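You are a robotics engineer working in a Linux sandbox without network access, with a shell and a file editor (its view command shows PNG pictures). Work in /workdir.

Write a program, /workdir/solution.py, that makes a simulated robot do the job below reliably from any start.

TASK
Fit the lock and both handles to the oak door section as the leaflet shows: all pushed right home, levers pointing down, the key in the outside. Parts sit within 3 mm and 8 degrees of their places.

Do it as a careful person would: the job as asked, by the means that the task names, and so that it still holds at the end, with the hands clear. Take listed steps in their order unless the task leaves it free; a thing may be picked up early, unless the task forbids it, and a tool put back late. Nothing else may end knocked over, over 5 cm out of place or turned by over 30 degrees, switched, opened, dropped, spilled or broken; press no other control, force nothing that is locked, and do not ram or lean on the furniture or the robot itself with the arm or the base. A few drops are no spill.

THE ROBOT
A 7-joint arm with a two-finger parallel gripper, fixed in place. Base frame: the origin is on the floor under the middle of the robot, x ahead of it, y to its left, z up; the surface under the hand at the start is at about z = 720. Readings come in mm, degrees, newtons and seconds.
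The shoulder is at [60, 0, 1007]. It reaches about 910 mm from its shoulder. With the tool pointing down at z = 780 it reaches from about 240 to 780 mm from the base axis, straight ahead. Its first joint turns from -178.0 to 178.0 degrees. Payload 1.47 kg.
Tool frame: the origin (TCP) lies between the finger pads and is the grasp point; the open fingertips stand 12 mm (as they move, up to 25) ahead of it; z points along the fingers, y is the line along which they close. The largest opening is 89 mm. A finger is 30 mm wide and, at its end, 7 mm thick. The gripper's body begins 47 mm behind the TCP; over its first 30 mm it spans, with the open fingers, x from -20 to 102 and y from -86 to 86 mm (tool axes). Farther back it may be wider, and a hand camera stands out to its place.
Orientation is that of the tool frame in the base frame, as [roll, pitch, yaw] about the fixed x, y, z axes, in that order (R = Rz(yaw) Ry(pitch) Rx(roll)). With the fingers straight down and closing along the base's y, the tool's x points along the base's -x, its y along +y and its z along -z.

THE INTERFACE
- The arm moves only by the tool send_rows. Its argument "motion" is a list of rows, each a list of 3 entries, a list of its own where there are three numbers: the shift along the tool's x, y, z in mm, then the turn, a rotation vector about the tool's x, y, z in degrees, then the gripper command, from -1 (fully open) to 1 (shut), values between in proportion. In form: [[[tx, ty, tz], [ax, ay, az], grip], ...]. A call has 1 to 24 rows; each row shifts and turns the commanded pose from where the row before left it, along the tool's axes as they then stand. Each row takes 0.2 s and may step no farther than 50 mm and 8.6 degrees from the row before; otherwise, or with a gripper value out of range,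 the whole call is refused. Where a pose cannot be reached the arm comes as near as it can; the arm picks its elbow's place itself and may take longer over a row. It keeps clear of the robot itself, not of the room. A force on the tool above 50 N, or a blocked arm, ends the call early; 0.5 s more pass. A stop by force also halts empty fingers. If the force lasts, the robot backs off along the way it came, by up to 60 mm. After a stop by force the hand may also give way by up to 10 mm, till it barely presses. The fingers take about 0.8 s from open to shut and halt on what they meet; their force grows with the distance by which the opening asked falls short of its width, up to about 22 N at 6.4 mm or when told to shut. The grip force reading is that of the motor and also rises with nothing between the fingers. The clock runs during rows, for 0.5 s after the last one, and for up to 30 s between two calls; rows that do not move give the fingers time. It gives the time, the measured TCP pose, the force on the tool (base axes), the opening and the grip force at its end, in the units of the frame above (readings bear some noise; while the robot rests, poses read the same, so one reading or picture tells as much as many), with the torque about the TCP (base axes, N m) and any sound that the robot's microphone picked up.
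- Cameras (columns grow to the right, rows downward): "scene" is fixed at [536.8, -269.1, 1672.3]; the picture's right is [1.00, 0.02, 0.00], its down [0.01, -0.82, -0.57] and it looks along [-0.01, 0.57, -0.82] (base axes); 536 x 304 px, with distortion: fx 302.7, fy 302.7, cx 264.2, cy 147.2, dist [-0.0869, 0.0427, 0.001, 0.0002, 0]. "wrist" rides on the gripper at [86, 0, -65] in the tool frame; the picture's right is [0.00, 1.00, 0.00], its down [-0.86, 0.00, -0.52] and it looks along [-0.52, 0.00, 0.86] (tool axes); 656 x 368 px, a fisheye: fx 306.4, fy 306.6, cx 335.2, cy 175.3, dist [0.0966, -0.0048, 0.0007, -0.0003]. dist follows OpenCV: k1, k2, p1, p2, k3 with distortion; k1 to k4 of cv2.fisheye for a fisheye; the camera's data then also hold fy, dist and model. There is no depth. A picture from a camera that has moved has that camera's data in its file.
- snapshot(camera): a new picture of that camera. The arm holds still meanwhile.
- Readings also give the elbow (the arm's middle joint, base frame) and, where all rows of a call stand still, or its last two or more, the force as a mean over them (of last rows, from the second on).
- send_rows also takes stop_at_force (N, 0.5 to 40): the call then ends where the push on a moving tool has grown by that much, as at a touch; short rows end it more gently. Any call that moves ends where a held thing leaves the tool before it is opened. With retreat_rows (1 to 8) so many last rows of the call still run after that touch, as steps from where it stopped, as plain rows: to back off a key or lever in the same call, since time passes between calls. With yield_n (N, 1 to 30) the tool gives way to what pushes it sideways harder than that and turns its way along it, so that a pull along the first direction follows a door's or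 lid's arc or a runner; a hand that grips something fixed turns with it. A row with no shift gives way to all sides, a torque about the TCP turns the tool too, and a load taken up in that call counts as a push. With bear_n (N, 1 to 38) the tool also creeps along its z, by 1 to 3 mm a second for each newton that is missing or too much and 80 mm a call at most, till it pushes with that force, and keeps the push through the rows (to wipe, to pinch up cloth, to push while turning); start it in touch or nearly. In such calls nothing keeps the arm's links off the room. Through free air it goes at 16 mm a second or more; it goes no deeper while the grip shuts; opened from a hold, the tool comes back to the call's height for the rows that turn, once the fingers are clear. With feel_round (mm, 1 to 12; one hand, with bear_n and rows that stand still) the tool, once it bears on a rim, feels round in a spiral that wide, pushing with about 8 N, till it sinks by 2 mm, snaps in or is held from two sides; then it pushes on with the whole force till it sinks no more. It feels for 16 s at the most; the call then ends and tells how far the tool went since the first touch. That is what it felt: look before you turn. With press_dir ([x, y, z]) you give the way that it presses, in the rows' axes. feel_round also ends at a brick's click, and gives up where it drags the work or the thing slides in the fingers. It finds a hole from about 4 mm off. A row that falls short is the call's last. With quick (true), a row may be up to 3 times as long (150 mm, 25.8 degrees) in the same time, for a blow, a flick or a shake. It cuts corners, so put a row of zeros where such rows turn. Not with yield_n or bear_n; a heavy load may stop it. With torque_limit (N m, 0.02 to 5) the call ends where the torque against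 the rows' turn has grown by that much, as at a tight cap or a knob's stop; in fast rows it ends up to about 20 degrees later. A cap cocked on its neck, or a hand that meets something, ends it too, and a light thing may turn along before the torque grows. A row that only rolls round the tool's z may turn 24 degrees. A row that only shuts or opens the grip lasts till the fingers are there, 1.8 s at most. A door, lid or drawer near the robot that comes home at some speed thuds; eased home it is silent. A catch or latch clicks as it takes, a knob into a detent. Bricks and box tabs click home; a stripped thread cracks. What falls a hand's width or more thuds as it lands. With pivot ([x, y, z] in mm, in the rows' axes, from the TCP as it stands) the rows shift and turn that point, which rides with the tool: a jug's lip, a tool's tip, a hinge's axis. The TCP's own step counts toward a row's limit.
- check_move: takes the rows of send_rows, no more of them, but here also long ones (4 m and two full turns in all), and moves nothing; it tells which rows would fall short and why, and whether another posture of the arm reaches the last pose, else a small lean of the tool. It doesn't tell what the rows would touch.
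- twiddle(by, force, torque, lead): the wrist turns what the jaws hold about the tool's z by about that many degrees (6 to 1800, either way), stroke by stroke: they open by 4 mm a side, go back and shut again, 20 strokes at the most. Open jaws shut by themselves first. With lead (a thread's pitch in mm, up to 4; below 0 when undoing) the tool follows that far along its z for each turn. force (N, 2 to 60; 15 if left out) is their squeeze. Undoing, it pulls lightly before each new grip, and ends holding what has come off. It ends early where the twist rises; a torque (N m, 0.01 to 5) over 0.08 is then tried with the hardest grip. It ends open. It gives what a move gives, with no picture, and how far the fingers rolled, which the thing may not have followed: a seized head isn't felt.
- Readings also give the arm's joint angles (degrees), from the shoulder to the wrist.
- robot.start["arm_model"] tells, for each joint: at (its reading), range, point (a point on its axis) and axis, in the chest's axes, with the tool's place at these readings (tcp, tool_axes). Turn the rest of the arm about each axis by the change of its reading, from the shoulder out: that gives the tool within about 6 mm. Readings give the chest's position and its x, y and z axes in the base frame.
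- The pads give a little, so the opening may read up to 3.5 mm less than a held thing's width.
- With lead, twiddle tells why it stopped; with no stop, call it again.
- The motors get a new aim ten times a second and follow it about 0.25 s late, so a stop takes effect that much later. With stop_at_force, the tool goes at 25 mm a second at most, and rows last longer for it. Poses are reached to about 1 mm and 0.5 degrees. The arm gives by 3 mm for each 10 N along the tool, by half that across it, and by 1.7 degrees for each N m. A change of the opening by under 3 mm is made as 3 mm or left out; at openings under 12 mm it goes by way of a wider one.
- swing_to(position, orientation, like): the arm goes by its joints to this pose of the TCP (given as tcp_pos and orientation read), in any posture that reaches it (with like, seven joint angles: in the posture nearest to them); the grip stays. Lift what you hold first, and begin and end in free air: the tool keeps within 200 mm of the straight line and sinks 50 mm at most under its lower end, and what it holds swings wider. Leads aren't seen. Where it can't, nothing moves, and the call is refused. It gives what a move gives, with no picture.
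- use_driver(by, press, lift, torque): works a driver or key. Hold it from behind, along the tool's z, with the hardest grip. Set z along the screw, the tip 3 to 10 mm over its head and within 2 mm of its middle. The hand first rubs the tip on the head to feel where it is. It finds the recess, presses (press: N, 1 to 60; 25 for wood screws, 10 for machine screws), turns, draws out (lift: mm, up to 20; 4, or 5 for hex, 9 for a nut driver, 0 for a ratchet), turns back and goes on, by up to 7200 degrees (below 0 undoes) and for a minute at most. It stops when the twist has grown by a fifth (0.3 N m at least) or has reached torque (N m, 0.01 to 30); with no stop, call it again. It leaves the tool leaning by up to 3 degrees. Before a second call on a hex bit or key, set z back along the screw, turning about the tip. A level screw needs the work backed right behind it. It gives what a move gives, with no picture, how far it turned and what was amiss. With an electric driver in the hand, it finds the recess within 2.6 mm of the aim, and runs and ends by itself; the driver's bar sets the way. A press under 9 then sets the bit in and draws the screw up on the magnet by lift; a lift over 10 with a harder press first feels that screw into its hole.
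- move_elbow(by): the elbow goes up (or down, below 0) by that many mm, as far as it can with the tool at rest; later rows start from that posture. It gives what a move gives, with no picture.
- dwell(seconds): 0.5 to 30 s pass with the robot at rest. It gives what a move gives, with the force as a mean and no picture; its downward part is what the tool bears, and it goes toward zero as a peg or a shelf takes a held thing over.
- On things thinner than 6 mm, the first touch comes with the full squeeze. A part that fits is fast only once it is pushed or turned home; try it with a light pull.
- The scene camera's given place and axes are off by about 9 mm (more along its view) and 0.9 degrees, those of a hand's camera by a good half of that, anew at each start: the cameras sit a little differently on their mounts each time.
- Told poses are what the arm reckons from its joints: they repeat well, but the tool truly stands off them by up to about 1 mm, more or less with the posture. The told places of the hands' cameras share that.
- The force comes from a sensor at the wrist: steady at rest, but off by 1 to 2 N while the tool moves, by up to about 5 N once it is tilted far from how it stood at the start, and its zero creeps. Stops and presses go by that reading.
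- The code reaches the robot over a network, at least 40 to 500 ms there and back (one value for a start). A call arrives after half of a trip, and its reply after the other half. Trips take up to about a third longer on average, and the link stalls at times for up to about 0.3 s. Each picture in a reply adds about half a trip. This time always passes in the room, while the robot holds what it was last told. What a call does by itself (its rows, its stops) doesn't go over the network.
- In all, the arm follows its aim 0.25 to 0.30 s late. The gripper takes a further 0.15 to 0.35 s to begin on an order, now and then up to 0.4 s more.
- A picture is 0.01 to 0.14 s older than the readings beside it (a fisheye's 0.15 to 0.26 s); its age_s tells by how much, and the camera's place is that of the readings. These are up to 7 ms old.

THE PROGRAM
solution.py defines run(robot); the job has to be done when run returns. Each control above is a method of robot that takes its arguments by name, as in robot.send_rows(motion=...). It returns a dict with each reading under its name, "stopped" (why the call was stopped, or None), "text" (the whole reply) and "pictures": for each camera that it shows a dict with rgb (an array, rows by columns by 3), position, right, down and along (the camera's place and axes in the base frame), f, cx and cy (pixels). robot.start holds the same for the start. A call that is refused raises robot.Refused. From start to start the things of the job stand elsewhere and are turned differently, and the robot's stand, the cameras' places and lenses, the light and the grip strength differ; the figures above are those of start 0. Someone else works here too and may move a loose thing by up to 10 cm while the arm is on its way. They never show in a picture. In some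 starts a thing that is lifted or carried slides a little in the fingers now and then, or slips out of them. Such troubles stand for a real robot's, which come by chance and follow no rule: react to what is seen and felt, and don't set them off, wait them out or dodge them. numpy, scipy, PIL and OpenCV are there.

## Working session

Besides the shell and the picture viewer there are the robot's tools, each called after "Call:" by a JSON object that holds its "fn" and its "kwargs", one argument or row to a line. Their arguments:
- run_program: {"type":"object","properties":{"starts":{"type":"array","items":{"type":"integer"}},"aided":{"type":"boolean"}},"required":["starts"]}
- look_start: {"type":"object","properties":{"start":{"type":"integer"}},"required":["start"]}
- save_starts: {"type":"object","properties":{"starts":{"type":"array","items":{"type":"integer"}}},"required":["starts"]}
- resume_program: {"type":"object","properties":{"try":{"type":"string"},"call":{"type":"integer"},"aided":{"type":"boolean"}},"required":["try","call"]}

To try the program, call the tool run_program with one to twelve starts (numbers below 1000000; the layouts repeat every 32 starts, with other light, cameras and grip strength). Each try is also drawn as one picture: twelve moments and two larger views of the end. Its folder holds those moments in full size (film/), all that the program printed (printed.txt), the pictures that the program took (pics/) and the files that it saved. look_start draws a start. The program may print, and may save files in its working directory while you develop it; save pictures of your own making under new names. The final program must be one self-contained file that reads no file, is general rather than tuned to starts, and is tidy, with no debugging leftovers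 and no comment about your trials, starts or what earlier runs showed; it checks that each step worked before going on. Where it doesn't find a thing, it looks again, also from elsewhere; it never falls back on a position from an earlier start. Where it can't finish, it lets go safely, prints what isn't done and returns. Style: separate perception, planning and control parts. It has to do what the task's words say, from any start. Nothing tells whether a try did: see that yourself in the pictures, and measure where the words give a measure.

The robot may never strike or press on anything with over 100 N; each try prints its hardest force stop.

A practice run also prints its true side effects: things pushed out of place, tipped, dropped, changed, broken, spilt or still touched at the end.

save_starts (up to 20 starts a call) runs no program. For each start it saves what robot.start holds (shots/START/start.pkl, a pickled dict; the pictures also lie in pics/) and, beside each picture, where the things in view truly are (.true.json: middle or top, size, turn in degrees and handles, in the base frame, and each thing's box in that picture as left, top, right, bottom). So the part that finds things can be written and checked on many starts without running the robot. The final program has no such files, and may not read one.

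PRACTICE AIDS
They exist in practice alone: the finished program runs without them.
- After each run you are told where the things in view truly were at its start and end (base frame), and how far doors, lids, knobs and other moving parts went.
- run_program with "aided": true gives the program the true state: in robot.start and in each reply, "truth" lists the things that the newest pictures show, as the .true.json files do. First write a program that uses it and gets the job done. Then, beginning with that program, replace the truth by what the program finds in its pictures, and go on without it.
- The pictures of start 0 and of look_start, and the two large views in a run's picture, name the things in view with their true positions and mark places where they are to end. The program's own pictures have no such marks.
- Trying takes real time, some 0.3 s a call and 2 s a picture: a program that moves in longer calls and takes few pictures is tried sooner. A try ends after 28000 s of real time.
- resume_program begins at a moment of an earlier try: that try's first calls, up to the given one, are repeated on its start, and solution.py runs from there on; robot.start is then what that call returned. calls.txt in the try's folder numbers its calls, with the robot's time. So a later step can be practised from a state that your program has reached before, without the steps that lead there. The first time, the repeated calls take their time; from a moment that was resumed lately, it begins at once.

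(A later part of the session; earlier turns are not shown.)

```bash
cd /workdir && cat src/geo.py src/arm.py src/kin.py src/grips.py src/kinds.py
```

```text
import contextlib
import copy
import itertools
from collections import Counter
from functools import cached_property, lru_cache

import cv2
import numpy as np
from scipy.spatial.distance import cdist
from scipy.spatial.transform import Rotation

# =============================================================================
# Geometry: poses are 4x4 matrices, lengths are mm, angles are degrees
# =============================================================================

X, Y, Z = np.eye(3)


def unit(v):
    v = np.asarray(v, float)
    return v / np.maximum(np.linalg.norm(v, axis=-1, keepdims=True), 1e-12)


def pose(rotation=np.eye(3), position=(0, 0, 0)):
    T = np.zeros((4, 4))
    T[:3, :3], T[:3, 3], T[3, 3] = rotation, position, 1
    return T


def shift(x, y=None, z=None):
    return pose(position=x if y is None else (x, y, z))


def turn(axis, angle):
    return pose(cv2.Rodrigues(np.radians(angle) * np.asarray(axis, float))[0])


def twist(step):
    """The pose given by a shift and a rotation vector."""
    return pose(cv2.Rodrigues(np.radians(np.asarray(step[3:6], float)))[0], step[:3])


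def untwist(T):
    return np.r_[T[:3, 3], Rotation.from_matrix(T[:3, :3]).as_rotvec(degrees=True)]


def inv(T):
    return pose(T[:3, :3].T, -T[:3, :3].T @ T[:3, 3])


def apply(T, points):
    return np.asarray(points, float) @ T[:3, :3].T + T[:3, 3]


def frame(position, x, z):
    """The pose with this z axis whose x axis lies as near to x as it can."""
    z = unit(z)
    y = unit(np.cross(z, x))
    return pose(np.c_[np.cross(y, z), y, z], position)


def gap_between(A, B):
    """Distance and angle between two poses."""
    step = untwist(inv(A) @ B)
    return np.linalg.norm(step[:3]), np.linalg.norm(step[3:])


def blend(A, B, share):
    return A @ twist(untwist(inv(A) @ B) * share)


def heading(v):
    return np.degrees(np.arctan2(v[1], v[0]))


def level(angle):
    """The level unit vector with this heading."""
    return np.array([np.cos(np.radians(angle)), np.sin(np.radians(angle)), 0.0])


def wrap(angle):
    return (angle + 180.0) % 360.0 - 180.0
# =============================================================================
# Control: the arm, the hand and the hand camera
# =============================================================================

MOST_ROWS = 24


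class Setback(Exception):
    """A step went wrong in a way that calls for a new look and a new plan."""


def told_pose(reply):
    return pose(Rotation.from_euler("xyz", reply["orientation"], degrees=True).as_matrix(), reply["tcp_pos"])


class Arm:
    """Moves the tool and keeps track of it: tool is where it is, goal where the motors were last told to take it."""

    def __init__(self, robot):
        self.robot, self.opening = robot, FULL_OPENING
        self.note(robot.start)
        view = robot.start["pictures"]["wrist"]
        self.mount = Mount(inv(self.tool) @ frame(view["position"], view["right"], view["along"]))

    def note(self, reply, goal=None, trust=0.0):
        """Take in the readings. A goal that was followed is kept, but drawn towards the measured pose by trust."""
        self.tool, self.q = told_pose(reply), np.array(reply["joint angles"], float)
        self.width, self.force = max(0.0, reply["width"]), np.array(reply["wrist_force"], float)
        give = np.array([2.5, 1.0]) + np.array([0.8, 0.2]) * max(0, np.linalg.norm(self.force) - 2)
        followed = goal is not None and not reply["stopped"] and np.all(gap_between(goal, self.tool) < give)
        self.goal = blend(goal, self.tool, trust) if followed else self.tool

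    def send(self, poses, **options):
        """One call through these poses; whether it ran to its end.

        The robot takes shifts in tenths of a mm, and its joints stick in short steps.
        """
        rows, goal = [], self.goal
        for T in poses:
            step = untwist(inv(goal) @ T)
            rows.append([step[:3].round(1).tolist(), step[3:].round(2).tolist(), 1 - 2 * self.opening / FULL_OPENING])
            goal = goal @ twist(rows[-1][0] + rows[-1][1])
        reply = self.robot.send_rows(motion=rows, **options)
        self.note(reply, None if "bear_n" in options else goal, 0.35 * (max(np.linalg.norm(row[0]) for row in rows) > 2))
        return not reply["stopped"]

    def follow(self, poses, **options):
        """Lead the tool through the poses and let it come to rest; whether it got there."""
        poses = [T for A, B in zip([self.goal, *poses], [*poses, poses[-1]]) for T in in_steps(A, B, 44, 7.5)]
        while poses:
            poses[:1] = in_steps(self.goal, poses[0], 48, 8.3)
            batch, poses = poses[:MOST_ROWS], poses[MOST_ROWS:]
            if not self.send(batch, **options) or gap_between(self.tool, batch[-1])[0] > 20:
                return False
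        return True

    def swing(self, goal, q):
        """Go by the joints to the goal, in the posture q, unless that is refused."""
        with contextlib.suppress(self.robot.Refused):
            angles = Rotation.from_matrix(goal[:3, :3]).as_euler("xyz", degrees=True)
            self.note(self.robot.swing_to(position=goal[:3, 3].tolist(), orientation=angles.tolist(), like=q.tolist()))

    def slide(self, goal, step, force=None):
        """Go straight to the goal in steps of this length, or until the push grows by force."""
        return self.follow(in_steps(self.goal, goal, step, 3), **({"stop_at_force": force} if force else {}))

    def press(self, goal, force):
        """Push straight on to the goal, making up for how the arm gives, or until the push has grown by force; then ease off."""
        way, unloaded, aim = unit((goal - self.goal)[:3, 3]), self.force, goal
        for _ in range(5):
            left = force - max(0, (unloaded - self.force) @ way)
            if left < 1 or not self.slide(aim, 1.0, left) or (goal - self.tool)[:3, 3] @ way < 0.5:
                break
            aim = raised(self.goal, ((goal - self.tool)[:3, 3] @ way) * way)
        self.slide(self.tool, 2)

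    def touch_down(self, reach, force):
        """Sink by small steps until the tool is pushed up with this force; its pose then, or None."""
        start, unloaded = self.goal, self.force[2]
        for depth in np.arange(0.5, reach, 0.5):
            self.send([raised(start, -depth * Z)])
            if self.force[2] - unloaded > force:
                return self.tool
        return None

    def feel_in(self, way, width, force):
        """Bear on a rim along the way, feel round for the hole, and push on into it."""
        self.send([self.goal] * 2, bear_n=force, feel_round=width, press_dir=(way @ self.tool[:3, :3]).tolist())

    def open_to(self, opening):
        if abs(opening - self.opening) > 0.5:
            self.opening = min(opening, FULL_OPENING)
            self.send([self.goal])
            self.send([self.goal])

    def picture(self):
        return Picture(self.robot.snapshot(camera="wrist")["pictures"]["wrist"], self.tool, self.width, self.mount)
# =============================================================================
# Planning: the arm's postures
# =============================================================================

WRIST_LENGTH = 247.0                # from the wrist's centre to the TCP


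class Kinematics:
    """The arm's joint chain, worked for many postures at once."""

    def __init__(self, start):
        model, chest = start["arm_model"], np.array(start["chest position"], float)
        self.zero = np.array(model["at"], float)
        self.low, self.high = np.array(model["range"], float).T
        self.points = chest + np.array(model["point"], float)
        self.axes = unit(model["axis"])
        self.crosses = np.array([np.cross(np.eye(3), axis) for axis in self.axes])
        axes = np.array(model["tool_axes"], float)
        self.tool = frame(chest + np.array(model["tcp"], float), axes[0], axes[2])
        self.shoulder = self.points[0]

    def forward(self, q):
        """Tool poses, and each joint's point and axis, for postures q (n x 7)."""
        angles = np.radians(np.atleast_2d(q) - self.zero).T[..., None, None]
        steps = np.tile(np.eye(4), (*angles.shape[:2], 1, 1))
        steps[..., :3, :3] += np.sin(angles) * self.crosses[:, None] + (1 - np.cos(angles)) * (self.crosses @ self.crosses)[:, None]
        steps[..., :3, 3] = self.points[:, None] - np.einsum("jnab,jb->jna", steps[..., :3, :3], self.points)
        chain = np.array(list(itertools.accumulate(steps, np.matmul)))
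        points, axes = (np.einsum("jnab,jb->nja", chain[..., :3, :3], vectors) for vectors in (self.points, self.axes))
        return chain[-1] @ self.tool, points + chain[..., :3, 3].swapaxes(0, 1), axes

    def seed(self, T):
        """Elbow-up postures that face the poses T."""
        wrist = T[:, :3, 3] - WRIST_LENGTH * T[:, :3, 2] - self.shoulder
        q = np.tile([0.0, 20, 0, 75, 0, 75, 0], (len(T), 1))
        q[:, 0] = np.degrees(np.arctan2(wrist[:, 1], wrist[:, 0]))
        base = self.forward(q)[0]
        swing = Rotation.from_matrix(base[:, :3, :3].transpose(0, 2, 1) @ T[:, :3, :3]).as_quat()
        q[:, 6] = np.clip(wrap(2 * np.degrees(np.arctan2(swing[:, 2], swing[:, 3]))), -165, 165)
        return q

    def inverse(self, T, q=None, rounds=40):
        """Postures for the poses T with the elbow kept up, and whether each pose is reached."""
        T = np.asarray(T).reshape(-1, 4, 4)
        q = self.seed(T) if q is None else np.array(np.broadcast_to(q, (len(T), 7)))
        for _ in range(rounds):
            now, points, axes = self.forward(q)
            miss = np.c_[(T[:, :3, 3] - now[:, :3, 3]) / 300,
                         Rotation.from_matrix(T[:, :3, :3] @ now[:, :3, :3].transpose(0, 2, 1)).as_rotvec()]
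            if np.abs(miss).max() < 2e-4 and np.abs(q[:, 2]).max() < 1:
                break
            J = np.concatenate([np.cross(axes, now[:, None, :3, 3] - points) / 300, axes], 2).transpose(0, 2, 1)
            pull = np.zeros_like(q)
            pull[:, 2] = -0.3 * np.radians(q[:, 2])
            rest = miss - (J @ pull[:, :, None])[:, :, 0]
            step = pull + (J.transpose(0, 2, 1) @ np.linalg.solve(J @ J.transpose(0, 2, 1) + 4e-4 * np.eye(6),
                                                                 rest[:, :, None]))[:, :, 0]
            step *= np.minimum(1, 0.35 / np.abs(step).max(1, keepdims=True).clip(1e-9))
            q = np.clip(q + np.degrees(step), self.low + 3, self.high - 3)
        return q, (np.linalg.norm(miss[:, :3], axis=1) < 0.004) & (np.linalg.norm(miss[:, 3:], axis=1) < 0.005)
# =============================================================================
# Planning: ways to hold each kind of part, and how it goes into the door
# =============================================================================

PAD_HALF = 15.0
FEELS = [(0, 0, 0), (0.7, 0, 0), (-0.7, 0, 0), (0, 0.7, 0), (0, -0.7, 0), (0, 0, 2), (0, 0, -2),
         (1.4, 0, 0), (-1.4, 0, 0), (1.0, 1.0, 0), (-1.0, -1.0, 0), (1.0, -1.0, 0), (-1.0, 1.0, 0)]     # sideways, upwards, roll


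class Contact:
    """Where the pads touch a part: along a line on either side of a point, on flat or on round faces."""

    def __init__(self, point, closing, line, length, width, flat):
        self.point, self.closing, self.line = np.array(point, float), closing, line
        self.length, self.width, self.flat = length, width, flat

    def grips(self, approach, leans, offsets, depths, cost=0.0, exact=True):
        """Grips whose pads cover enough of the line: turned about the closing axis, moved sideways, and more or less deep."""
        spots = np.linspace(-0.5, 0.5, 21)[:, None] * self.length * self.line
        spots = spots + np.array([-1, 1])[:, None, None] * (0 if self.flat else 2.5) * np.cross(self.closing, self.line)
        for lean, offset, depth in itertools.product(leans, offsets, depths):
            ahead = apply(turn(self.closing, lean), approach)
            side = unit(np.cross(self.closing, ahead))
            covered = np.all((np.abs(spots @ side - offset) < PAD_HALF - 0.5) & (spots @ ahead < depth - 0.3), 0)
            cover = covered.mean() * self.length / min(self.length, 24)
            place = self.point + offset * side - (fingertip(self.width) - depth) * ahead
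            for sign in (1, -1) if cover > 0.55 else ():
                yield Grip(self, frame(place, sign * side, ahead), cost + 2 * max(0, 1 - cover) + max(0, 7 - depth) / 15, exact)

    def corner_grips(self, approach, leans, dip, cost=0.0, exact=True):
        """Leaning grips for a part that lies flat: the pads' lowest corner goes no deeper than dip."""
        for lean in leans:
            ahead = apply(turn(self.closing, lean), approach)
            side = unit(np.cross(self.closing, ahead))
            corner = dip * approach + np.sign(lean) * np.cross(self.closing, approach) * -1.2
            place = self.point + corner - np.sign(side @ approach) * PAD_HALF * side - fingertip(self.width) * ahead
            for sign in (1, -1):
                yield Grip(self, frame(place, sign * side, ahead), cost + abs(lean) / 60, exact)

    def seated(self, held):
        """The part's pose in the tool frame once the pads have centred and squared it."""
        axis = held[:3, :3] @ (self.closing if self.flat else self.line)
        square = np.sign(axis[1]) * Y if self.flat else unit(axis * (1, 0, 1))
        point, swing = apply(held, self.point), np.cross(axis, square)
        return shift(point * (1, 0, 1)) @ turn(unit(swing), np.degrees(np.linalg.norm(swing))) @ shift(-point) @ held


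class Grip:
    """The tool's pose in a part's frame. Only exact grips serve to fit the part; the others just move it."""

    def __init__(self, contact, tool, cost=0.0, exact=True):
        self.contact, self.tool, self.cost, self.exact, self.width = contact, tool, cost, exact, contact.width


def lock_grips():
    for x in (0, -15, 12):
        faceplate = Contact((x, 0, -1.2), Y, X, 60, 22, True)
        yield from faceplate.grips(-Z, range(-45, 46, 15), [0], [8], abs(x) / 30)
        for skew in (-12, -7, 7, 12):
            yield from faceplate.grips(apply(turn(X, skew), -Z), (-15, 0, 15), [0], [8], abs(x) / 30 + abs(skew) / 8, False)
        for approach in (Y, -Y):
            yield from Contact((x, 0, -37), Z, X, 60, 74, True).grips(approach, (-12, 0, 12), [0], (2, 4), abs(x) / 30, False)


def cylinder_grips():
    for approach, end in itertools.product((Z, -Z), (-1, 1)):
        contact = Contact((-8.2, end * 22.8, 0), X, Y, 20, 32.8, False)
        yield from contact.grips(approach, range(-30, 31, 10), (-7, -4.5, 0, 4.5, 7), (3, 4, 6))


def spindle_grips():
    for roll in (0, 90, 180, 270):
        closing, approach = apply(turn(Y, roll), [X, -Z])
        yield from Contact((0, 0, 0), closing, Y, 60, 7.8, True).grips(approach, range(-33, 34, 11), [0], (2.5, 7))


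def disc_grips(middle):
    for roll in range(0, 360, 10):
        closing, approach = apply(turn(Y, roll), [X, -Z])
        contact = Contact((0, middle, 0), closing, Y, 9.7, 49.4, False)
        yield from contact.grips(approach, range(-60, 61, 15), (-11.5, -9, 0, 9, 11.5), (4, 7))
        for face in (Y, -Y):
            yield from contact.grips(face, [0], [0], [3.6], exact=False)
            yield from contact.corner_grips(face, (-36, -30, -24, -15, 15, 24, 30, 36), 3.6, 0.5)


def lever_grips():
    for y in (-40, -36, -44):
        yield from Contact((0, y, 0), X, Y, 36, 18.6, True).grips(-Z, range(-30, 31, 10), [0], (20, 12), abs(y + 40) / 20)
    for z, face, roll in itertools.product((-40, -32, -50, -62), (0, 180), (0, -8, 8, -16, 16, -28, 28)):
        closing, approach = apply(turn(Z, face + roll), [Y, -X])
        contact, cost = Contact((0, -46.6, z), closing, Z, 60, 18.2, False), abs(z + 40) / 20 + abs(roll) / 40
        yield from contact.grips(approach, [0], [0], (6, 4), cost, False)
        for dip in (7.6, 6.2):
            yield from contact.corner_grips(approach, (-45, -38, -31, -24, -15, 15), dip, cost + (7.6 - dip) / 3, False)


def key_grips():
    for approach in (Z, -Z):
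        yield from Contact((0, -13.5, 0), X, Y, 16, 24.8, True).grips(approach, range(-30, 31, 10), (-5, 5), (2.5, 7))


class Fitting:
    """How a kind of part is put into the door.

    It first meets something when depth short of home. It may be let go when most_short from home and
    pushed on, with the fingers open by straddle, at its back. Its leading end lies front ahead of its
    origin and reaches down by sole; if that end is a pair of pegs, they stand so far to either side.
    """

    def __init__(self, grips, depth, most_short, back, front=0.0, sole=0.0, straddle=0, pegs=0.0):
        self.grips, self.depth, self.most_short, self.back = list(grips), depth, most_short, np.array(back, float)
        self.front, self.sole, self.straddle, self.pegs = front, sole, straddle, pegs


FITTINGS = {LOCK: Fitting(lock_grips(), 74, 34, (12, 0, 0)),
            CYLINDER: Fitting(cylinder_grips(), 55, 16, (-8, -33, 0), 33, 8.5),
            SPINDLE: Fitting(spindle_grips(), 77, 44, (0, -55, 0), 55, 4),
            PLATE: Fitting(disc_grips(0), 11, 3, (0, -5, 0), 5, 25, 41),
            ROSE: Fitting(disc_grips(-4.9), 33, 4, (0, -10, 0), 12.5, 2.75, 24, 19.2),
            LEVER: Fitting(lever_grips(), 23, 3, (0, -58.3, 0), 0, 9.5),
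            KEY: Fitting(key_grips(), 25.4, 2, (0, -26.9, 0), 25.4, 1)}
STEPS = (LOCK,), (CYLINDER, SPINDLE), (PLATE, ROSE), (LEVER,), (KEY,)      # the leaflet's order
class Kind:
    """A kind of thing: its shape, how it may lie, and where it belongs in the door.

    twins are turns that leave the shape as it is, doubts are moves after which it looks much the same.
    A part goes in along entry, in its own frame, on or into its anchor; a through part may go either way.
    A wheel can stand anywhere on its rim.
    """

    def __init__(self, name, shape, attitudes=(np.eye(4),), twins=(), doubts=(), homes=(), holders=None,
                 entry=Y, anchor=None, through=False, wheel=False):
        self.name, self.shape, self.attitudes, self.doubts, self.homes = name, shape, attitudes, doubts, homes
        self.twins, self.holders = [np.eye(4), *twins], holders or {}
        self.entry, self.anchor, self.through, self.wheel = entry, anchor, through, wheel

    @cached_property
    def rests(self):
        return resting(self.shape, self.attitudes, np.clip(600 / self.shape.radius, 5, 15))

    def levelled(self, T):
        """The poses near T in which the thing rests as it does on a level top or in a holder."""
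        ups = np.array([twin[:3, :3] @ attitude[2, :3] for attitude in (*self.attitudes, np.eye(4)) for twin in self.twins])
        if self.wheel:
            ups = np.r_[ups[np.abs(ups[:, 1]) > 0.1], [unit(T[2, :3] * (1, 0, 1))]]
        swings = np.cross(np.unique(ups[ups @ T[2, :3] > 0.96].round(4), axis=0), T[2, :3])
        return [T @ shift(self.shape.centre) @ twist([0, 0, 0, *np.degrees(swing)]) @ shift(-self.shape.centre) for swing in swings]


def both_faces(home):
    """A home on the door's outside, and the one opposite."""
    return [home, shift(home[:3, 3] * (1, -1, 1)) @ turn(Z, 180)]


def either_way(axis, *lengths):
    return [shift(sign * length * axis) for length in lengths for sign in (-1, 1)]


def common_holders(row):
    """Poses, on a board, of parts in the holders that both boards have."""
    return {LEVER: [shift(-105, row, 115) @ turn(Z, a) @ shift(0, 46.6, 0) for a in range(0, 360, 15)],
            PLATE: [shift(20, row, 25.4) @ turn(Z, a) for a in (0, 180)],
            ROSE: [shift(110, row, 25.4) @ turn(Z, a) @ shift(0, 4.9, 0) for a in (0, 180)]}


LOCK = Kind("lock", lock_shape(), [np.eye(4), turn(X, 86.5), turn(X, -86.5)], doubts=[turn(Z, 180)], homes=[np.eye(4)], entry=-Z)
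CYLINDER = Kind("cylinder", cylinder_shape(), [turn(Y, -8)], [turn(X, 180)], homes=[shift(-30, 0, -50)], through=True)
SPINDLE = Kind("spindle", spindle_shape(), doubts=either_way(Y, 5), homes=[shift(36, 0, -50)], through=True,
               twins=[turn(Z, a) @ turn(Y, b) for a in (0, 180) for b in (0, 90, 180, 270)][1:])
PLATE = Kind("keyhole plate", plate_shape(), [turn(X, 90), *(turn(Y, a) for a in range(-90, 91, 45))], [turn(X, 180)],
             [turn(Y, a) for a in range(45, 360, 45)], [shift(-38, -27, -50), shift(-38, 27, -50) @ turn(X, 180)],
             anchor=CYLINDER, wheel=True)
ROSE = Kind("rose", rose_shape(), [turn(X, 90), turn(X, -60), *(turn(Y, a) for a in range(0, 180, 45))], [turn(Y, 180)],
            [shift(0, -9.8, 0) @ turn(Z, 180), *(turn(Y, a) for a in range(30, 180, 30))], both_faces(shift(36, -22, -50)),
            wheel=True)
LEVER = Kind("lever", lever_shape(), [turn(Y, 90), turn(Y, -90)], homes=both_faces(shift(36, -32, -50)),
             doubts=either_way(Y, 7) + either_way(Z, 7, 15), anchor=SPINDLE)
KEY = Kind("key", key_shape(), twins=[turn(Y, 180)], homes=[shift(-32, -33, -50)], anchor=CYLINDER)
PARTS = LOCK, LEVER, CYLINDER, SPINDLE, KEY, PLATE, ROSE       # the easiest to tell apart come first

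DOOR = Kind("door", door_shape(), doubts=[turn(Z, 180), *either_way(X, 12, 24)])
BOARDS = (Kind("lock board", lock_board_shape(),
               holders={**common_holders(-45), LOCK: [shift(30, 50, 74) @ turn(Z, a) for a in (0, 180)]}),
          Kind("cylinder board", cylinder_board_shape(),
               holders={**common_holders(45), CYLINDER: [shift(48.1, -40, 22.8)], SPINDLE: [shift(115, -30, 18.4)],
                        KEY: [shift(-35, -26.7, 18.6)]}))
LEAFLETS = tuple(Kind("leaflet", leaflet_shape(*size), doubts=either_way(Y, 12, 25)) for size in ((235, 236), (193, 265)))


class Item(Thing):
    """A thing of a known kind, with how well the last pictures bore it out, and its home once it is fitted."""

    def __init__(self, kind, T):
        super().__init__(kind.shape, T)
        self.kind, self.support, self.home = kind, 0.0, None
```

```bash
cd /workdir && cat src/cam.py src/fit.py src/debug.py
```

```text
# =============================================================================
# Perception: pictures, and fitting shapes to the edges in them
# =============================================================================

EDGE_WAYS = 8                       # edges are sorted into so many directions
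BORDER = 100                        # blank pixels round the maps of edges


class Mount:
    """Where the hand camera sits in the tool frame; fits correct it."""

    def __init__(self, T):
        self.T = T


class Picture:
    """A picture of the hand camera, with the tool's pose and opening at that moment."""

    def __init__(self, data, tool, opening, mount):
        self.rgb, self.tool, self.mount = data["rgb"], tool, mount
        self.blinds = [Thing(fingers_shape(round(opening)), tool)]
        self.focal, self.centre = np.array([data["f"], data["fy"]]), np.array([data["cx"], data["cy"]])
        self.distortion = [float(k) for k in data["dist"]]
        self.size = np.array(self.rgb.shape[1::-1])
        opponent = np.array([[0.33, 0.34, 0.33], [0.8, -0.8, 0], [0.45, 0.45, -0.9]], np.float32)
        tones = self.rgb.astype(np.float32) @ opponent.T
        self.tones = cv2.GaussianBlur(tones * np.float32(140 / np.percentile(tones[..., 0], 75)), (0, 0), 0.6)
        self.explain([])

    def move_to(self, tool):
        self.tool, self.blinds = tool, [Thing(blind.shape, tool @ inv(self.tool) @ blind.T) for blind in self.blinds]

    def in_tool_frame(self, things):
        """The same picture with the tool at the origin; the things hide in it what they hid."""
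        twin = copy.copy(self)
        twin.blinds = [*self.blinds, *things]
        twin.move_to(np.eye(4))
        return twin

    @property
    def camera(self):
        return self.tool @ self.mount.T

    @property
    def eye(self):
        return self.camera[:3, 3]

    def pixels(self, local):
        """Pixels of points that are given in the camera's frame."""
        off_axis = np.hypot(local[..., 0], local[..., 1]) + 1e-9
        angle = np.arctan2(off_axis, local[..., 2])
        (k1, k2, k3, k4), square = self.distortion, angle * angle
        radius = angle * (1 + square * (k1 + square * (k2 + square * (k3 + square * k4))))
        return local[..., :2] * (radius / off_axis)[..., None] * self.focal + self.centre

    def project(self, points):
        return self.pixels(apply(inv(self.camera), points))

    def sample(self, pixels):
        pixels = np.ascontiguousarray(pixels, np.float32)
        return cv2.remap(self.tones, pixels, None, cv2.INTER_LINEAR, borderMode=cv2.BORDER_REPLICATE)

    def visible(self, points, things):
        """Which points are in the picture, with neither the fingers nor one of the things before them."""
        pixels = self.project(points)
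        seen = np.all((pixels >= 3) & (pixels <= self.size - 4), -1)
        things, eye = [*self.blinds, *things], self.eye
        towards = np.array([thing.centre for thing in things]) - eye
        near = (unit(points[seen] - eye) @ towards.T) ** 2 > (towards ** 2).sum(1) - [thing.shape.radius ** 2 for thing in things]
        for thing in itertools.compress(things, near.any(0)):
            seen[seen] = ~thing.hides(eye, points[seen])
        return seen

    def explain(self, things):
        """From now on, searches pass over the edges that these things account for."""
        self.free, self.maps = np.ones(self.rgb.shape[:2], np.uint8), {}
        for thing in [*self.blinds, *things]:
            for solid in thing.shape.solids:
                outline = apply(inv(self.camera) @ thing.T, solid.outline)
                backdrop = thing.shape.radius > 150 and np.ptp(solid.corners[:, 2]) < 30     # parts may stand before it
                if not backdrop and outline[:, 2].min() > 5:
                    cv2.fillConvexPoly(self.free, cv2.convexHull(self.pixels(outline).astype(np.int32)), 0)
            points = apply(thing.T, thing.shape.points)
            for u, v in self.project(points[self.visible(points, [thing])]).astype(int):
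                cv2.circle(self.free, (u, v), 2, 0, -1)
        self.free = cv2.erode(self.free, np.ones((5, 5)))

    def evidence(self, scale):
        """Maps, shrunk by scale: of unexplained edges in each direction, and of how ill each colour suits."""
        if scale not in self.maps:
            tones, free = (cv2.resize(image, None, fx=1 / scale, fy=1 / scale, interpolation=cv2.INTER_AREA)
                           for image in (self.tones, self.free.astype(np.float32)))
            gx, gy = (cv2.Scharr(tones, -1, *way, scale=1 / 16) for way in ((1, 0), (0, 1)))
            doubled = ((gy - 1j * gx) ** 2).sum(2) / (np.abs(tones[..., 0]) / 120 + 0.15)
            strength = free ** 2 * np.abs(doubled) / (np.abs(doubled) + 14.0 ** 2)
            layers = [strength * np.cos(np.angle(doubled) - 2 * np.pi * k / EDGE_WAYS).clip(0) ** 2 for k in range(EDGE_WAYS)]
            layers = np.array([cv2.GaussianBlur(cv2.dilate(layer, np.ones((3, 3))), (0, 0), 0.8) for layer in layers])
            layers = np.r_[layers - 0.8 * layers.mean(0), -2 * free * np.moveaxis(colour_misfit(tones), -1, 0)]
            self.maps[scale] = np.pad((60 * layers).astype(np.int8), ((0, 0), (BORDER, BORDER), (BORDER, BORDER)))
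        return self.maps[scale]


def colour_misfit(tones):
    """From 0 to 1, how ill these tones suit GREY, YELLOW and RED."""
    red, yellow = (tones[..., k] / (tones[..., 0] + 15) for k in (1, 2))
    return np.stack([(yellow - 0.25) / 0.2, (0.3 - yellow) / 0.15, (0.45 - red) / 0.2], -1).clip(0, 1)


class Edges:
    """A thing's visible edge points in one picture, each with the steps in tone across it."""

    def __init__(self, picture, thing, things, reach):
        self.picture, self.thing = picture, thing
        points, tangents = thing.shape.edges(apply(inv(thing.T), picture.eye))
        seen = picture.visible(apply(thing.T, points), things)
        pixels = picture.project(apply(thing.T, points))
        along = picture.project(apply(thing.T, points + tangents)) - pixels
        seen &= np.linalg.norm(along, axis=1) > 0.15
        self.rounded = np.flatnonzero(seen) >= len(thing.shape.points)
        self.points, self.origin, along = points[seen], pixels[seen], unit(along[seen])
        self.normals = along @ np.array([[0.0, 1], [-1, 0]])
        self.offsets, self.strengths = np.zeros((2, len(self.points), 4))
        if len(self.points):
            self.find_steps(along, reach)

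    def smeared(self, lines, along, shifts):
        """The mean tones on these lines of pixels as they are shifted along the edge."""
        pixels = lines + np.reshape(shifts, (-1, 1, 1, 1)) * along[:, None]
        return self.picture.sample(pixels.reshape(-1, *lines.shape[1:])).reshape(*pixels.shape[:3], 3).mean(0)

    def find_steps(self, along, reach):
        across = np.arange(-reach - 1.5, reach + 1.6, 0.5)
        lines = self.origin[:, None] + across[:, None] * self.normals[:, None]
        profile = self.smeared(lines, along, (-1.3, 0, 1.3))
        light = np.abs(profile[..., :1]) / 120 + 0.15
        change = profile[:, 2:] - profile[:, :-2]
        if self.rounded.any():              # polished rods have highlights within, so their sides are told by hue
            wide = self.smeared(lines[self.rounded], along[self.rounded], np.arange(-4.5, 5, 1.5))
            hue = wide / (wide[..., :1] + 15)
            change[self.rounded, :, 1:] = 600 * light[self.rounded, 1:-1] * (hue[:, 2:, 1:] - hue[:, :-2, 1:])
            change[self.rounded, :, 0] *= 0.2
        step = np.linalg.norm(change / np.sqrt(light[:, 1:-1]), axis=2)
        before, at, after = step[:, :-2], step[:, 1:-1], step[:, 2:]
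        peaks = np.where((at > before) & (at >= after) & (at > 3.0), at, 0)
        place = across[2:-2] + 0.25 * (before - after) / np.minimum(before - 2 * at + after, -1e-6)
        best = np.argsort(-peaks, 1)[:, :4]
        self.offsets = np.take_along_axis(place, best, 1).clip(-reach - 1, reach + 1)
        self.strengths = np.take_along_axis(peaks, best, 1)

    def misses(self, spread):
        """Each point's way in pixels to its likeliest step, and the trust in that step."""
        moved = np.sum((self.picture.project(apply(self.thing.T, self.points)) - self.origin) * self.normals, 1)
        ways = self.offsets - moved[:, None]
        trust = self.strengths ** 2 / (self.strengths ** 2 + 8.0 ** 2) * np.exp(-0.5 * (ways / spread) ** 2)
        best = np.argmax(trust * self.strengths ** 0.5, 1)[:, None]
        return np.take_along_axis(ways, best, 1)[:, 0], np.take_along_axis(trust, best, 1)[:, 0]

    def slopes(self, about):
        """How the points move across their edges with a twist of the thing in the frame about, and of the camera."""
        points = apply(inv(about) @ self.thing.T, self.points)
        to_camera = inv(self.picture.camera) @ about
        local = apply(to_camera, points)
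        rate = np.sum((self.picture.pixels(local[:, None] + 0.01 * np.eye(3)) - self.picture.pixels(local)[:, None])
                      * self.normals[:, None], 2) / 0.01
        own = rate @ to_camera[:3, :3]
        return np.c_[own, np.radians(np.cross(points, own)), -rate, -np.radians(np.cross(local, rate))]
def fit(things, pictures, others, give, reaches, about=None, mount_give=(1e-4,) * 6):
    """Move the things, as one body, until their edges lie on those in the pictures.

    give tells how far they may be from where they are now: six spreads along and about the axes of the
    frame about, or else the base's axes. With mount_give, the camera's place on the hand is corrected too.
    """
    about, mount = shift(things[0].centre) if about is None else about, pictures[0].mount
    stiffness, drift = 1 / np.r_[give, mount_give] ** 2.0, np.zeros(12)
    for reach in reaches:
        found = [Edges(picture, thing, [*things, *others], reach) for picture in pictures for thing in things]
        for spread in np.geomspace(0.7 * reach, max(0.25 * reach, 0.6), 4):
            H, g = np.diag(stiffness), -stiffness * drift
            for edges in (edges for edges in found if len(edges.points)):
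                ways, trust = edges.misses(spread)
                J = edges.slopes(about)
                weighted = J.T * trust / max(0.7, 0.5 * spread) ** 2
                H, g = H + weighted @ J, g + weighted @ ways
            step = np.linalg.solve(H, g)
            for thing in things:
                thing.T = about @ twist(step[:6]) @ inv(about) @ thing.T
            about, mount.T, drift = about @ twist(step[:6]), mount.T @ twist(step[6:]), drift + step


def edge_support(thing, pictures, others=()):
    """From 0 to 1, how well the edges in the pictures bear the thing out."""
    things = [thing, *(other for other in others if other is not thing)]
    trust = np.concatenate([Edges(picture, thing, things, 2).misses(1.0)[1] for picture in pictures])
    return trust.sum() / (len(trust) + 20)


def support(thing, pictures, others=()):
    """From 0 to 1, how well the pictures bear the thing out, by its edges and its colour."""
    others, probes, misfit = [other for other in others if other is not thing], apply(thing.T, thing.shape.probes), [[0]]
    for picture in pictures:
        tones = picture.sample(picture.project(probes)[None])[0]
        misfit.append(colour_misfit(tones)[range(len(probes)), thing.shape.colours][picture.visible(probes, others)])
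    return edge_support(thing, pictures, others) * (1 - 0.6 * np.concatenate(misfit).mean())


def best_pictures(points, pictures, others, count):
    """For each point, the pictures that show it best: near, and not at their rim."""
    costs = []
    for picture in pictures:
        off_centre = np.abs(picture.project(points) / picture.size - 0.5).max(1)
        cost = np.linalg.norm(points - picture.eye, axis=1) * (1 + 8 * (off_centre - 0.4).clip(0))
        costs.append(np.where(picture.visible(points + 12 * Z, others), cost, np.inf))
    return [[pictures[k] for k in np.argsort(cost)[:count] if cost[k] < 800] for cost in np.reshape(costs, (-1, len(points))).T]


def match(shape, poses, spot, moves, picture):
    """How well the shape matches the picture, for each move away from spot and each of the poses there."""
    centres = spot + poses[:, :3, :3] @ shape.centre + poses[:, :3, 3]
    middle = centres.mean(0)
    views = np.argmax(np.einsum("nji,nj->ni", poses[:, :3, :3], picture.eye - centres) @ VIEW_DIRECTIONS.T, 1)
    points, tangents = np.stack([shape.template(view) for view in views], 1) @ poses[:, :3, :3].transpose(0, 2, 1)
    probes = shape.probes @ poses[:, :3, :3].transpose(0, 2, 1)
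    points = np.concatenate([points, probes], 1) + spot + poses[:, None, :3, 3]
    pixels = picture.project(points)
    along = picture.project(points[:, :tangents.shape[1]] + tangents) - pixels[:, :tangents.shape[1]]
    layer = np.round(np.arctan2(along[..., 1], along[..., 0]) / np.pi * EDGE_WAYS).astype(int) % EDGE_WAYS
    layer = np.c_[layer, np.tile(EDGE_WAYS + shape.colours, (len(poses), 1))]
    scale = int(np.clip(round(search_step(shape) * picture.focal[0] / np.linalg.norm(middle - picture.eye) / 2.4), 1, 5))
    maps = picture.evidence(scale)
    cell = np.clip(np.round((pixels + 0.5) / scale - 0.5).astype(int) + BORDER, 0, np.array(maps.shape[:0:-1]) - 1)
    index = np.ravel_multi_index((layer, cell[..., 1], cell[..., 0]), maps.shape)
    steps = np.round((picture.project(middle + moves) - picture.project(middle)) / scale).astype(int) @ (1, maps.shape[2])
    return np.array([maps.take(index + step, mode="clip").sum(1) for step in steps]) / (60 * tangents.shape[1])


def search_step(shape):
    return np.clip(shape.radius / 12, 3.75, 15)


def search(shape, poses, spots, pictures, others, count=24):
    """The likeliest poses of the shape, each one of the given poses moved to within CELL / 2 of a spot."""
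    steps = round(CELL / search_step(shape))
    moves = np.array([(a, b, 0) for a, b in itertools.product(((np.arange(steps) + 0.5) / steps - 0.5) * CELL, repeat=2)])
    height = np.mean(poses[:, 2, :3] @ shape.centre + poses[:, 2, 3])
    found = []
    for spot, views in zip(spots, best_pictures(spots + height * Z, pictures, others, 4)):
        if views:
            scores = sum(match(shape, poses, spot, moves, picture) for picture in views) / (len(views) + 0.5)
            for k in np.argsort(-scores.max(0))[:8]:
                found.append((scores[:, k].max(), shift(spot + moves[scores[:, k].argmax()]) @ poses[k]))
    chosen = []
    for _, T in sorted(found, key=lambda entry: -entry[0])[:60 * count]:
        steps = (inv(T) @ np.array(chosen).reshape(-1, 4, 4))[:, :3]
        gaps = np.linalg.norm(steps @ np.r_[shape.centre, 1] - shape.centre, axis=1)
        crowded = np.sum(gaps < shape.radius) >= 5
        alike = np.any((gaps < 2 * search_step(shape)) & (np.trace(steps, axis1=1, axis2=2) > 2.88))
        if not crowded and not alike and all(other.distance(apply(T, shape.outline), 0) > -9 for other in others):
            chosen.append(T)
        if len(chosen) == count:
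            break
    return chosen


CELL = 60.0


def resting(shape, attitudes, step, span=360):
    """Poses of the shape at rest on z = 0 with its centre over the origin, turned round in steps."""
    poses = []
    for attitude in attitudes:
        centre = apply(attitude, shape.centre)
        grounded = shift(-centre[0], -centre[1], -apply(attitude, shape.outline)[:, 2].min()) @ attitude
        poses += [turn(Z, angle) @ grounded for angle in np.arange(0, span, step)]
    return np.array(poses)


def spots_round(centre, radius):
    steps = np.arange(-(radius // CELL), radius // CELL + 1) * CELL
    return np.array([centre + (a, b, 0) for a, b in itertools.product(steps, steps) if np.hypot(a, b) <= radius])


# ---------------- development harness ----------------
import pickle, time, base64, traceback, zlib
np.set_printoptions(suppress=True, linewidth=200, precision=1)
class G: trace=None; calls=0; truth=[]; shots=[]; job=None; t0=0; log=None; clock=0; text=''
def L(*a):
    print(f'[{G.calls}]',*a,file=G.log,flush=True)
class Counting:
    def __init__(s,r): s.r=r; s.start=r.start; s.Refused=r.Refused
    def __getattr__(s,n):
        f=getattr(s.r,n)
        def g(**k):
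            rep=f(**k); G.calls+=1; G.clock=rep.get('clock',G.clock)
            if n=='snapshot':
                G.truth=rep.get('truth') or []; G.view={a:b for a,b in rep['pictures']['wrist'].items() if a!='rgb'}
            else:
                G.text=rep['text']; G.trace is not None and G.trace.append(f"{rep['tcp_pos'][2]%10:.1f}/{rep['wrist_force'][2]:.1f}"); ex=[l for l in G.text.split('\n') if any(w in l for w in('sound','hear','click','thud'))]
                if (rep['stopped'] and 'as much as was asked' not in rep['stopped']) or ex: L('   stop:',str(rep['stopped']).replace('stopped in ','').replace('the force on the tool changed by as much as was asked','F').replace('; the commanded pose now lies on the row\'s line, as far along as the tool got','')[:110],'F',np.array(rep['wrist_force']),ex)
            return rep
        return g
ALLK=(DOOR,)+BOARDS+LEAFLETS+PARTS
NAMES={'lock':'sash lock','cylinder':'lock cylinder','spindle':'square spindle','keyhole plate':'keyhole plate','rose':'lever rose','lever':'steel lever','key':'door key'}
def terr(item):
    e=[item.centre-x['centre'] for x in G.truth if x['name']==NAMES.get(item.kind.name,item.kind.name)]
    return min(e,key=np.linalg.norm) if e else None
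def tdepth(i):
    e=terr(Item(i.kind,G.job.scene.home_of(i))); return '' if e is None else f'{-e@G.job.scene.home_of(i)[:3,:3]@i.kind.entry:.1f}'
def state(job):
    sc=job.scene
    return dict(items=[(ALLK.index(i.kind),i.T,i.support,i.home) for i in sc.items],mount=job.arm.mount.T,opening=job.arm.opening,calls=G.calls,tool=job.arm.tool)
def wrapm(cls,name,before=None,after=None):
    f=getattr(cls,name)
    def g(*a,**k):
        t=time.process_time(); b=before(*a,**k) if before else None
        r=f(*a,**k)
        if after: after(r,b,time.process_time()-t,*a,**k)
        return r
    setattr(cls,name,g)
def dl(T): return apply(inv(G.job.scene.foot),T[:3,3]).round()
def desc(m):
    if m is None: return 'NONE'
    f=lambda s:f"{steepness(s.tool):.0f}/{wrap(heading(s.tool[:,0])-heading(s.tool[:3,3]-(60,0,0))):.0f} {s.cost:.1f}" if s else '-'
    return f"{'HOME%d'%m.site.home if m.site.home is not None else 'st'+str(dl(m.site.T))} c{m.cost:.1f} take {f(m.take)} leave {f(m.leave)} sh{m.leave.short:.0f}"
def _pic(r,b,t,arm):
    if len(G.shots)%10==9: save()
    G.shots.append(dict(G.view,call=G.calls,q=arm.q,T=arm.tool,width=arm.width,truth=G.truth,state=state(G.job),held=G.job.load and G.job.load.part in G.job.scene.items and (G.job.scene.items.index(G.job.load.part),G.job.load.held)))
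wrapm(Arm,'picture',None,_pic)
def _adv(job,part):
    G.states[G.calls]=dict(state(job),bench=job.scene.bench); save()
    L(f'== {part.kind.name} at {dl(shift(part.centre))} clock {G.clock:.0f} cpu {time.process_time():.0f} wall {time.time()-G.t0:.0f}')
wrapm(Job,'advance',_adv)
wrapm(Job,'survey',None,lambda r,b,t,job:L('survey',f'door {job.scene.door.T[:3,3]} {job.scene.door.support:.2f}',' '.join(f'{i.kind.name[:4]} {i.support:.2f}' for i in job.scene.items[1:]),f'{t:.0f}s'))
wrapm(Scene,'review',lambda sc,*a:{i:i.T for i in sc.items},lambda r,b,t,sc,P,*a:L(' review',len(P),' '.join(f"{i.kind.name[:6]} {i.support:.2f} d{np.linalg.norm(apply(T,i.shape.centre)-i.centre):.1f}/{gap_between(T,i.T)[1]:.0f}"+(' GONE' if i in r else '') for i,T in b.items() if T is not i.T),f'{t:.0f}s'))
wrapm(Scene,'find_missing',lambda sc,*a:list(sc.items),lambda r,b,t,sc,*a:L(' found',' '.join(f'{i.kind.name[:6]} {i.support:.2f} {dl(shift(i.centre))}' for i in sc.items if i not in b),f'{t:.0f}s'))
wrapm(Planner,'next_move',None,lambda r,b,t,pl,part,grip=None,stops=2,at=None:at is None and L(' plan',desc(r),f'{t:.0f}s'))
wrapm(Planner,'carry_on',None,lambda r,b,t,*a:L(' carry',desc(r)))
wrapm(Planner,'route',None,lambda r,b,t,*a:(r is None or t>2) and L(' route',r and len(r),f'{t:.0f}s','q',G.job.arm.q))
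wrapm(Scene,'confirm',lambda sc,p,pic:p.T,lambda r,b,t,sc,p,pic:L(f' confirm {p.support:.2f}',untwist(inv(b)@p.T),'err',terr(p)))
def _see(r,b,t,ld,v):
    it=Item(ld.part.kind,G.job.arm.tool@ld.held); e=terr(it)
    L(f' held {ld.part.support:.2f} w{G.job.arm.width:.1f}',untwist(inv(b)@ld.held),'err',None if e is None else e@G.job.scene.door.T[:3,:3],'SLID' if r else '')
wrapm(Load,'see',lambda ld,v:ld.held,_see)
def _td(r,b,t,arm,reach,force):
    L(f'  touch {force}',None if r is None else f'{b[2,3]-r[2,3]:.2f}',' '.join(G.trace) if G.verbose>1 else ''); G.trace=None
def _td0(arm,*a): G.trace=[]; return arm.tool
wrapm(Arm,'touch_down',_td0,_td)
wrapm(Job,'aim',None,lambda r,b,t,job,site:L('  aim',(r-site.T)[:3,3]@job.scene.door.T[:3,:3],untwist(inv(site.T)@r)[3:]))
wrapm(Scene,'register',lambda sc,pic,base:pic.tool,lambda r,b,t,sc,pic,base:base is not None and G.verbose and L('  reg',(r-b)[:3,3]@sc.door.T[:3,:3]))
wrapm(Scene,'target',None,lambda r,b,t,sc,p,site,pic:p.kind.anchor and site.home is not None and L('  anchor',(r-site.T)[:3,3]@sc.door.T[:3,:3]))
wrapm(Job,'lead',None,lambda r,b,t,job,T,site,short,*a:(abs(r-short)>0.8 or a[0]==1.2 or short==site.depth+4) and L(f'  lead {short:.1f} -> {r:.1f} F',job.arm.force@job.scene.door.T[:3,:3],'off',(T-site.T)[:3,3]@job.scene.door.T[:3,:3]))
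wrapm(Job,'push',lambda job,p,w,f:L(' push',p.kind.name,f))
wrapm(Arm,'slide',None,lambda r,b,t,arm,goal,step,force=None:not r and not G.job.load and L(f'  slide stop {gap_between(arm.tool,goal)[0]:.1f} short F',arm.force@G.job.scene.door.T[:3,:3]))
wrapm(Arm,'press',lambda arm,*a:(arm.tool,arm.force),lambda r,b,t,arm,goal,force:L(f'  press {force} moved',(arm.tool-b[0])[:3,3]@G.job.scene.door.T[:3,:3],'left',(goal-arm.tool)[:3,3]@G.job.scene.door.T[:3,:3]))
wrapm(Job,'pick',None,lambda r,b,t,job,*a:L(' picked F',job.arm.force))
def _insp(r,b,t,sc,P):
    L(' inspect',len(P),' '.join(f"{i.kind.name[:6]}{i.home} {i.support:.2f} {untwist(inv(sc.home_of(i))@i.T)[:3]@i.kind.entry:.1f}({tdepth(i)})" for i,T in b.items() if T is not i.T),'PROUD',[p.kind.name for p in r],'LOST',[i.kind.name for i in b if i not in sc.items],f'{t:.0f}s')
wrapm(Scene,'inspect',lambda sc,*a:{i:i.T for i in sc.fitted()},_insp)
def _init(s,*a):
    Exception.__init__(s,*a); L('SETBACK',*a)
Setback.__init__=_init
def save(): pickle.dump(dict(shots=G.shots,states=G.states,start=G.start),open('dev.pkl','wb'))
def run(robot):
    G.t0=time.time(); G.log=open('log.txt','w'); G.states={}; G.verbose=1; G.shots=[]; G.calls=0
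    robot=Counting(robot)
    if RESUME:
        R=pickle.loads(zlib.decompress(base64.b64decode(RESUME))); robot.start=dict(robot.start,**R['start']); G.calls=R['calls']
    G.start={k:robot.start[k] for k in('arm_model','chest position')}; G.start['pictures']={'wrist':{k:v for k,v in robot.start['pictures']['wrist'].items() if k!='rgb'}}
    if RESUME and 'tcp_pos' not in robot.start: robot.start.update(robot.r.send_rows(motion=[[[0,0,0],[0,0,0],1-2*R['opening']/FULL_OPENING]]),pictures=G.start['pictures']); G.calls+=1
    job=G.job=Job(robot)
    if RESUME:
        sc=job.scene; job.arm.mount.T=R['mount']; job.arm.opening=R['opening']; sc.bench=R['bench']
        for k,T,s,h in R['items']: i=Item(ALLK[k],T); i.support=s; i.home=h; sc.items.append(i)
        sc.door=sc.items[0]; sc.put_up_walls(); job.survey=lambda:None
    if STOP is not None:
        global STEPS
        STEPS=STEPS[:STOP]
    try: job.run()
    except Exception: L(traceback.format_exc()); print(traceback.format_exc()[-200:])
    finally: L(f'END clock {G.clock:.0f} cpu {time.process_time():.0f} wall {time.time()-G.t0:.0f}'); save()
```

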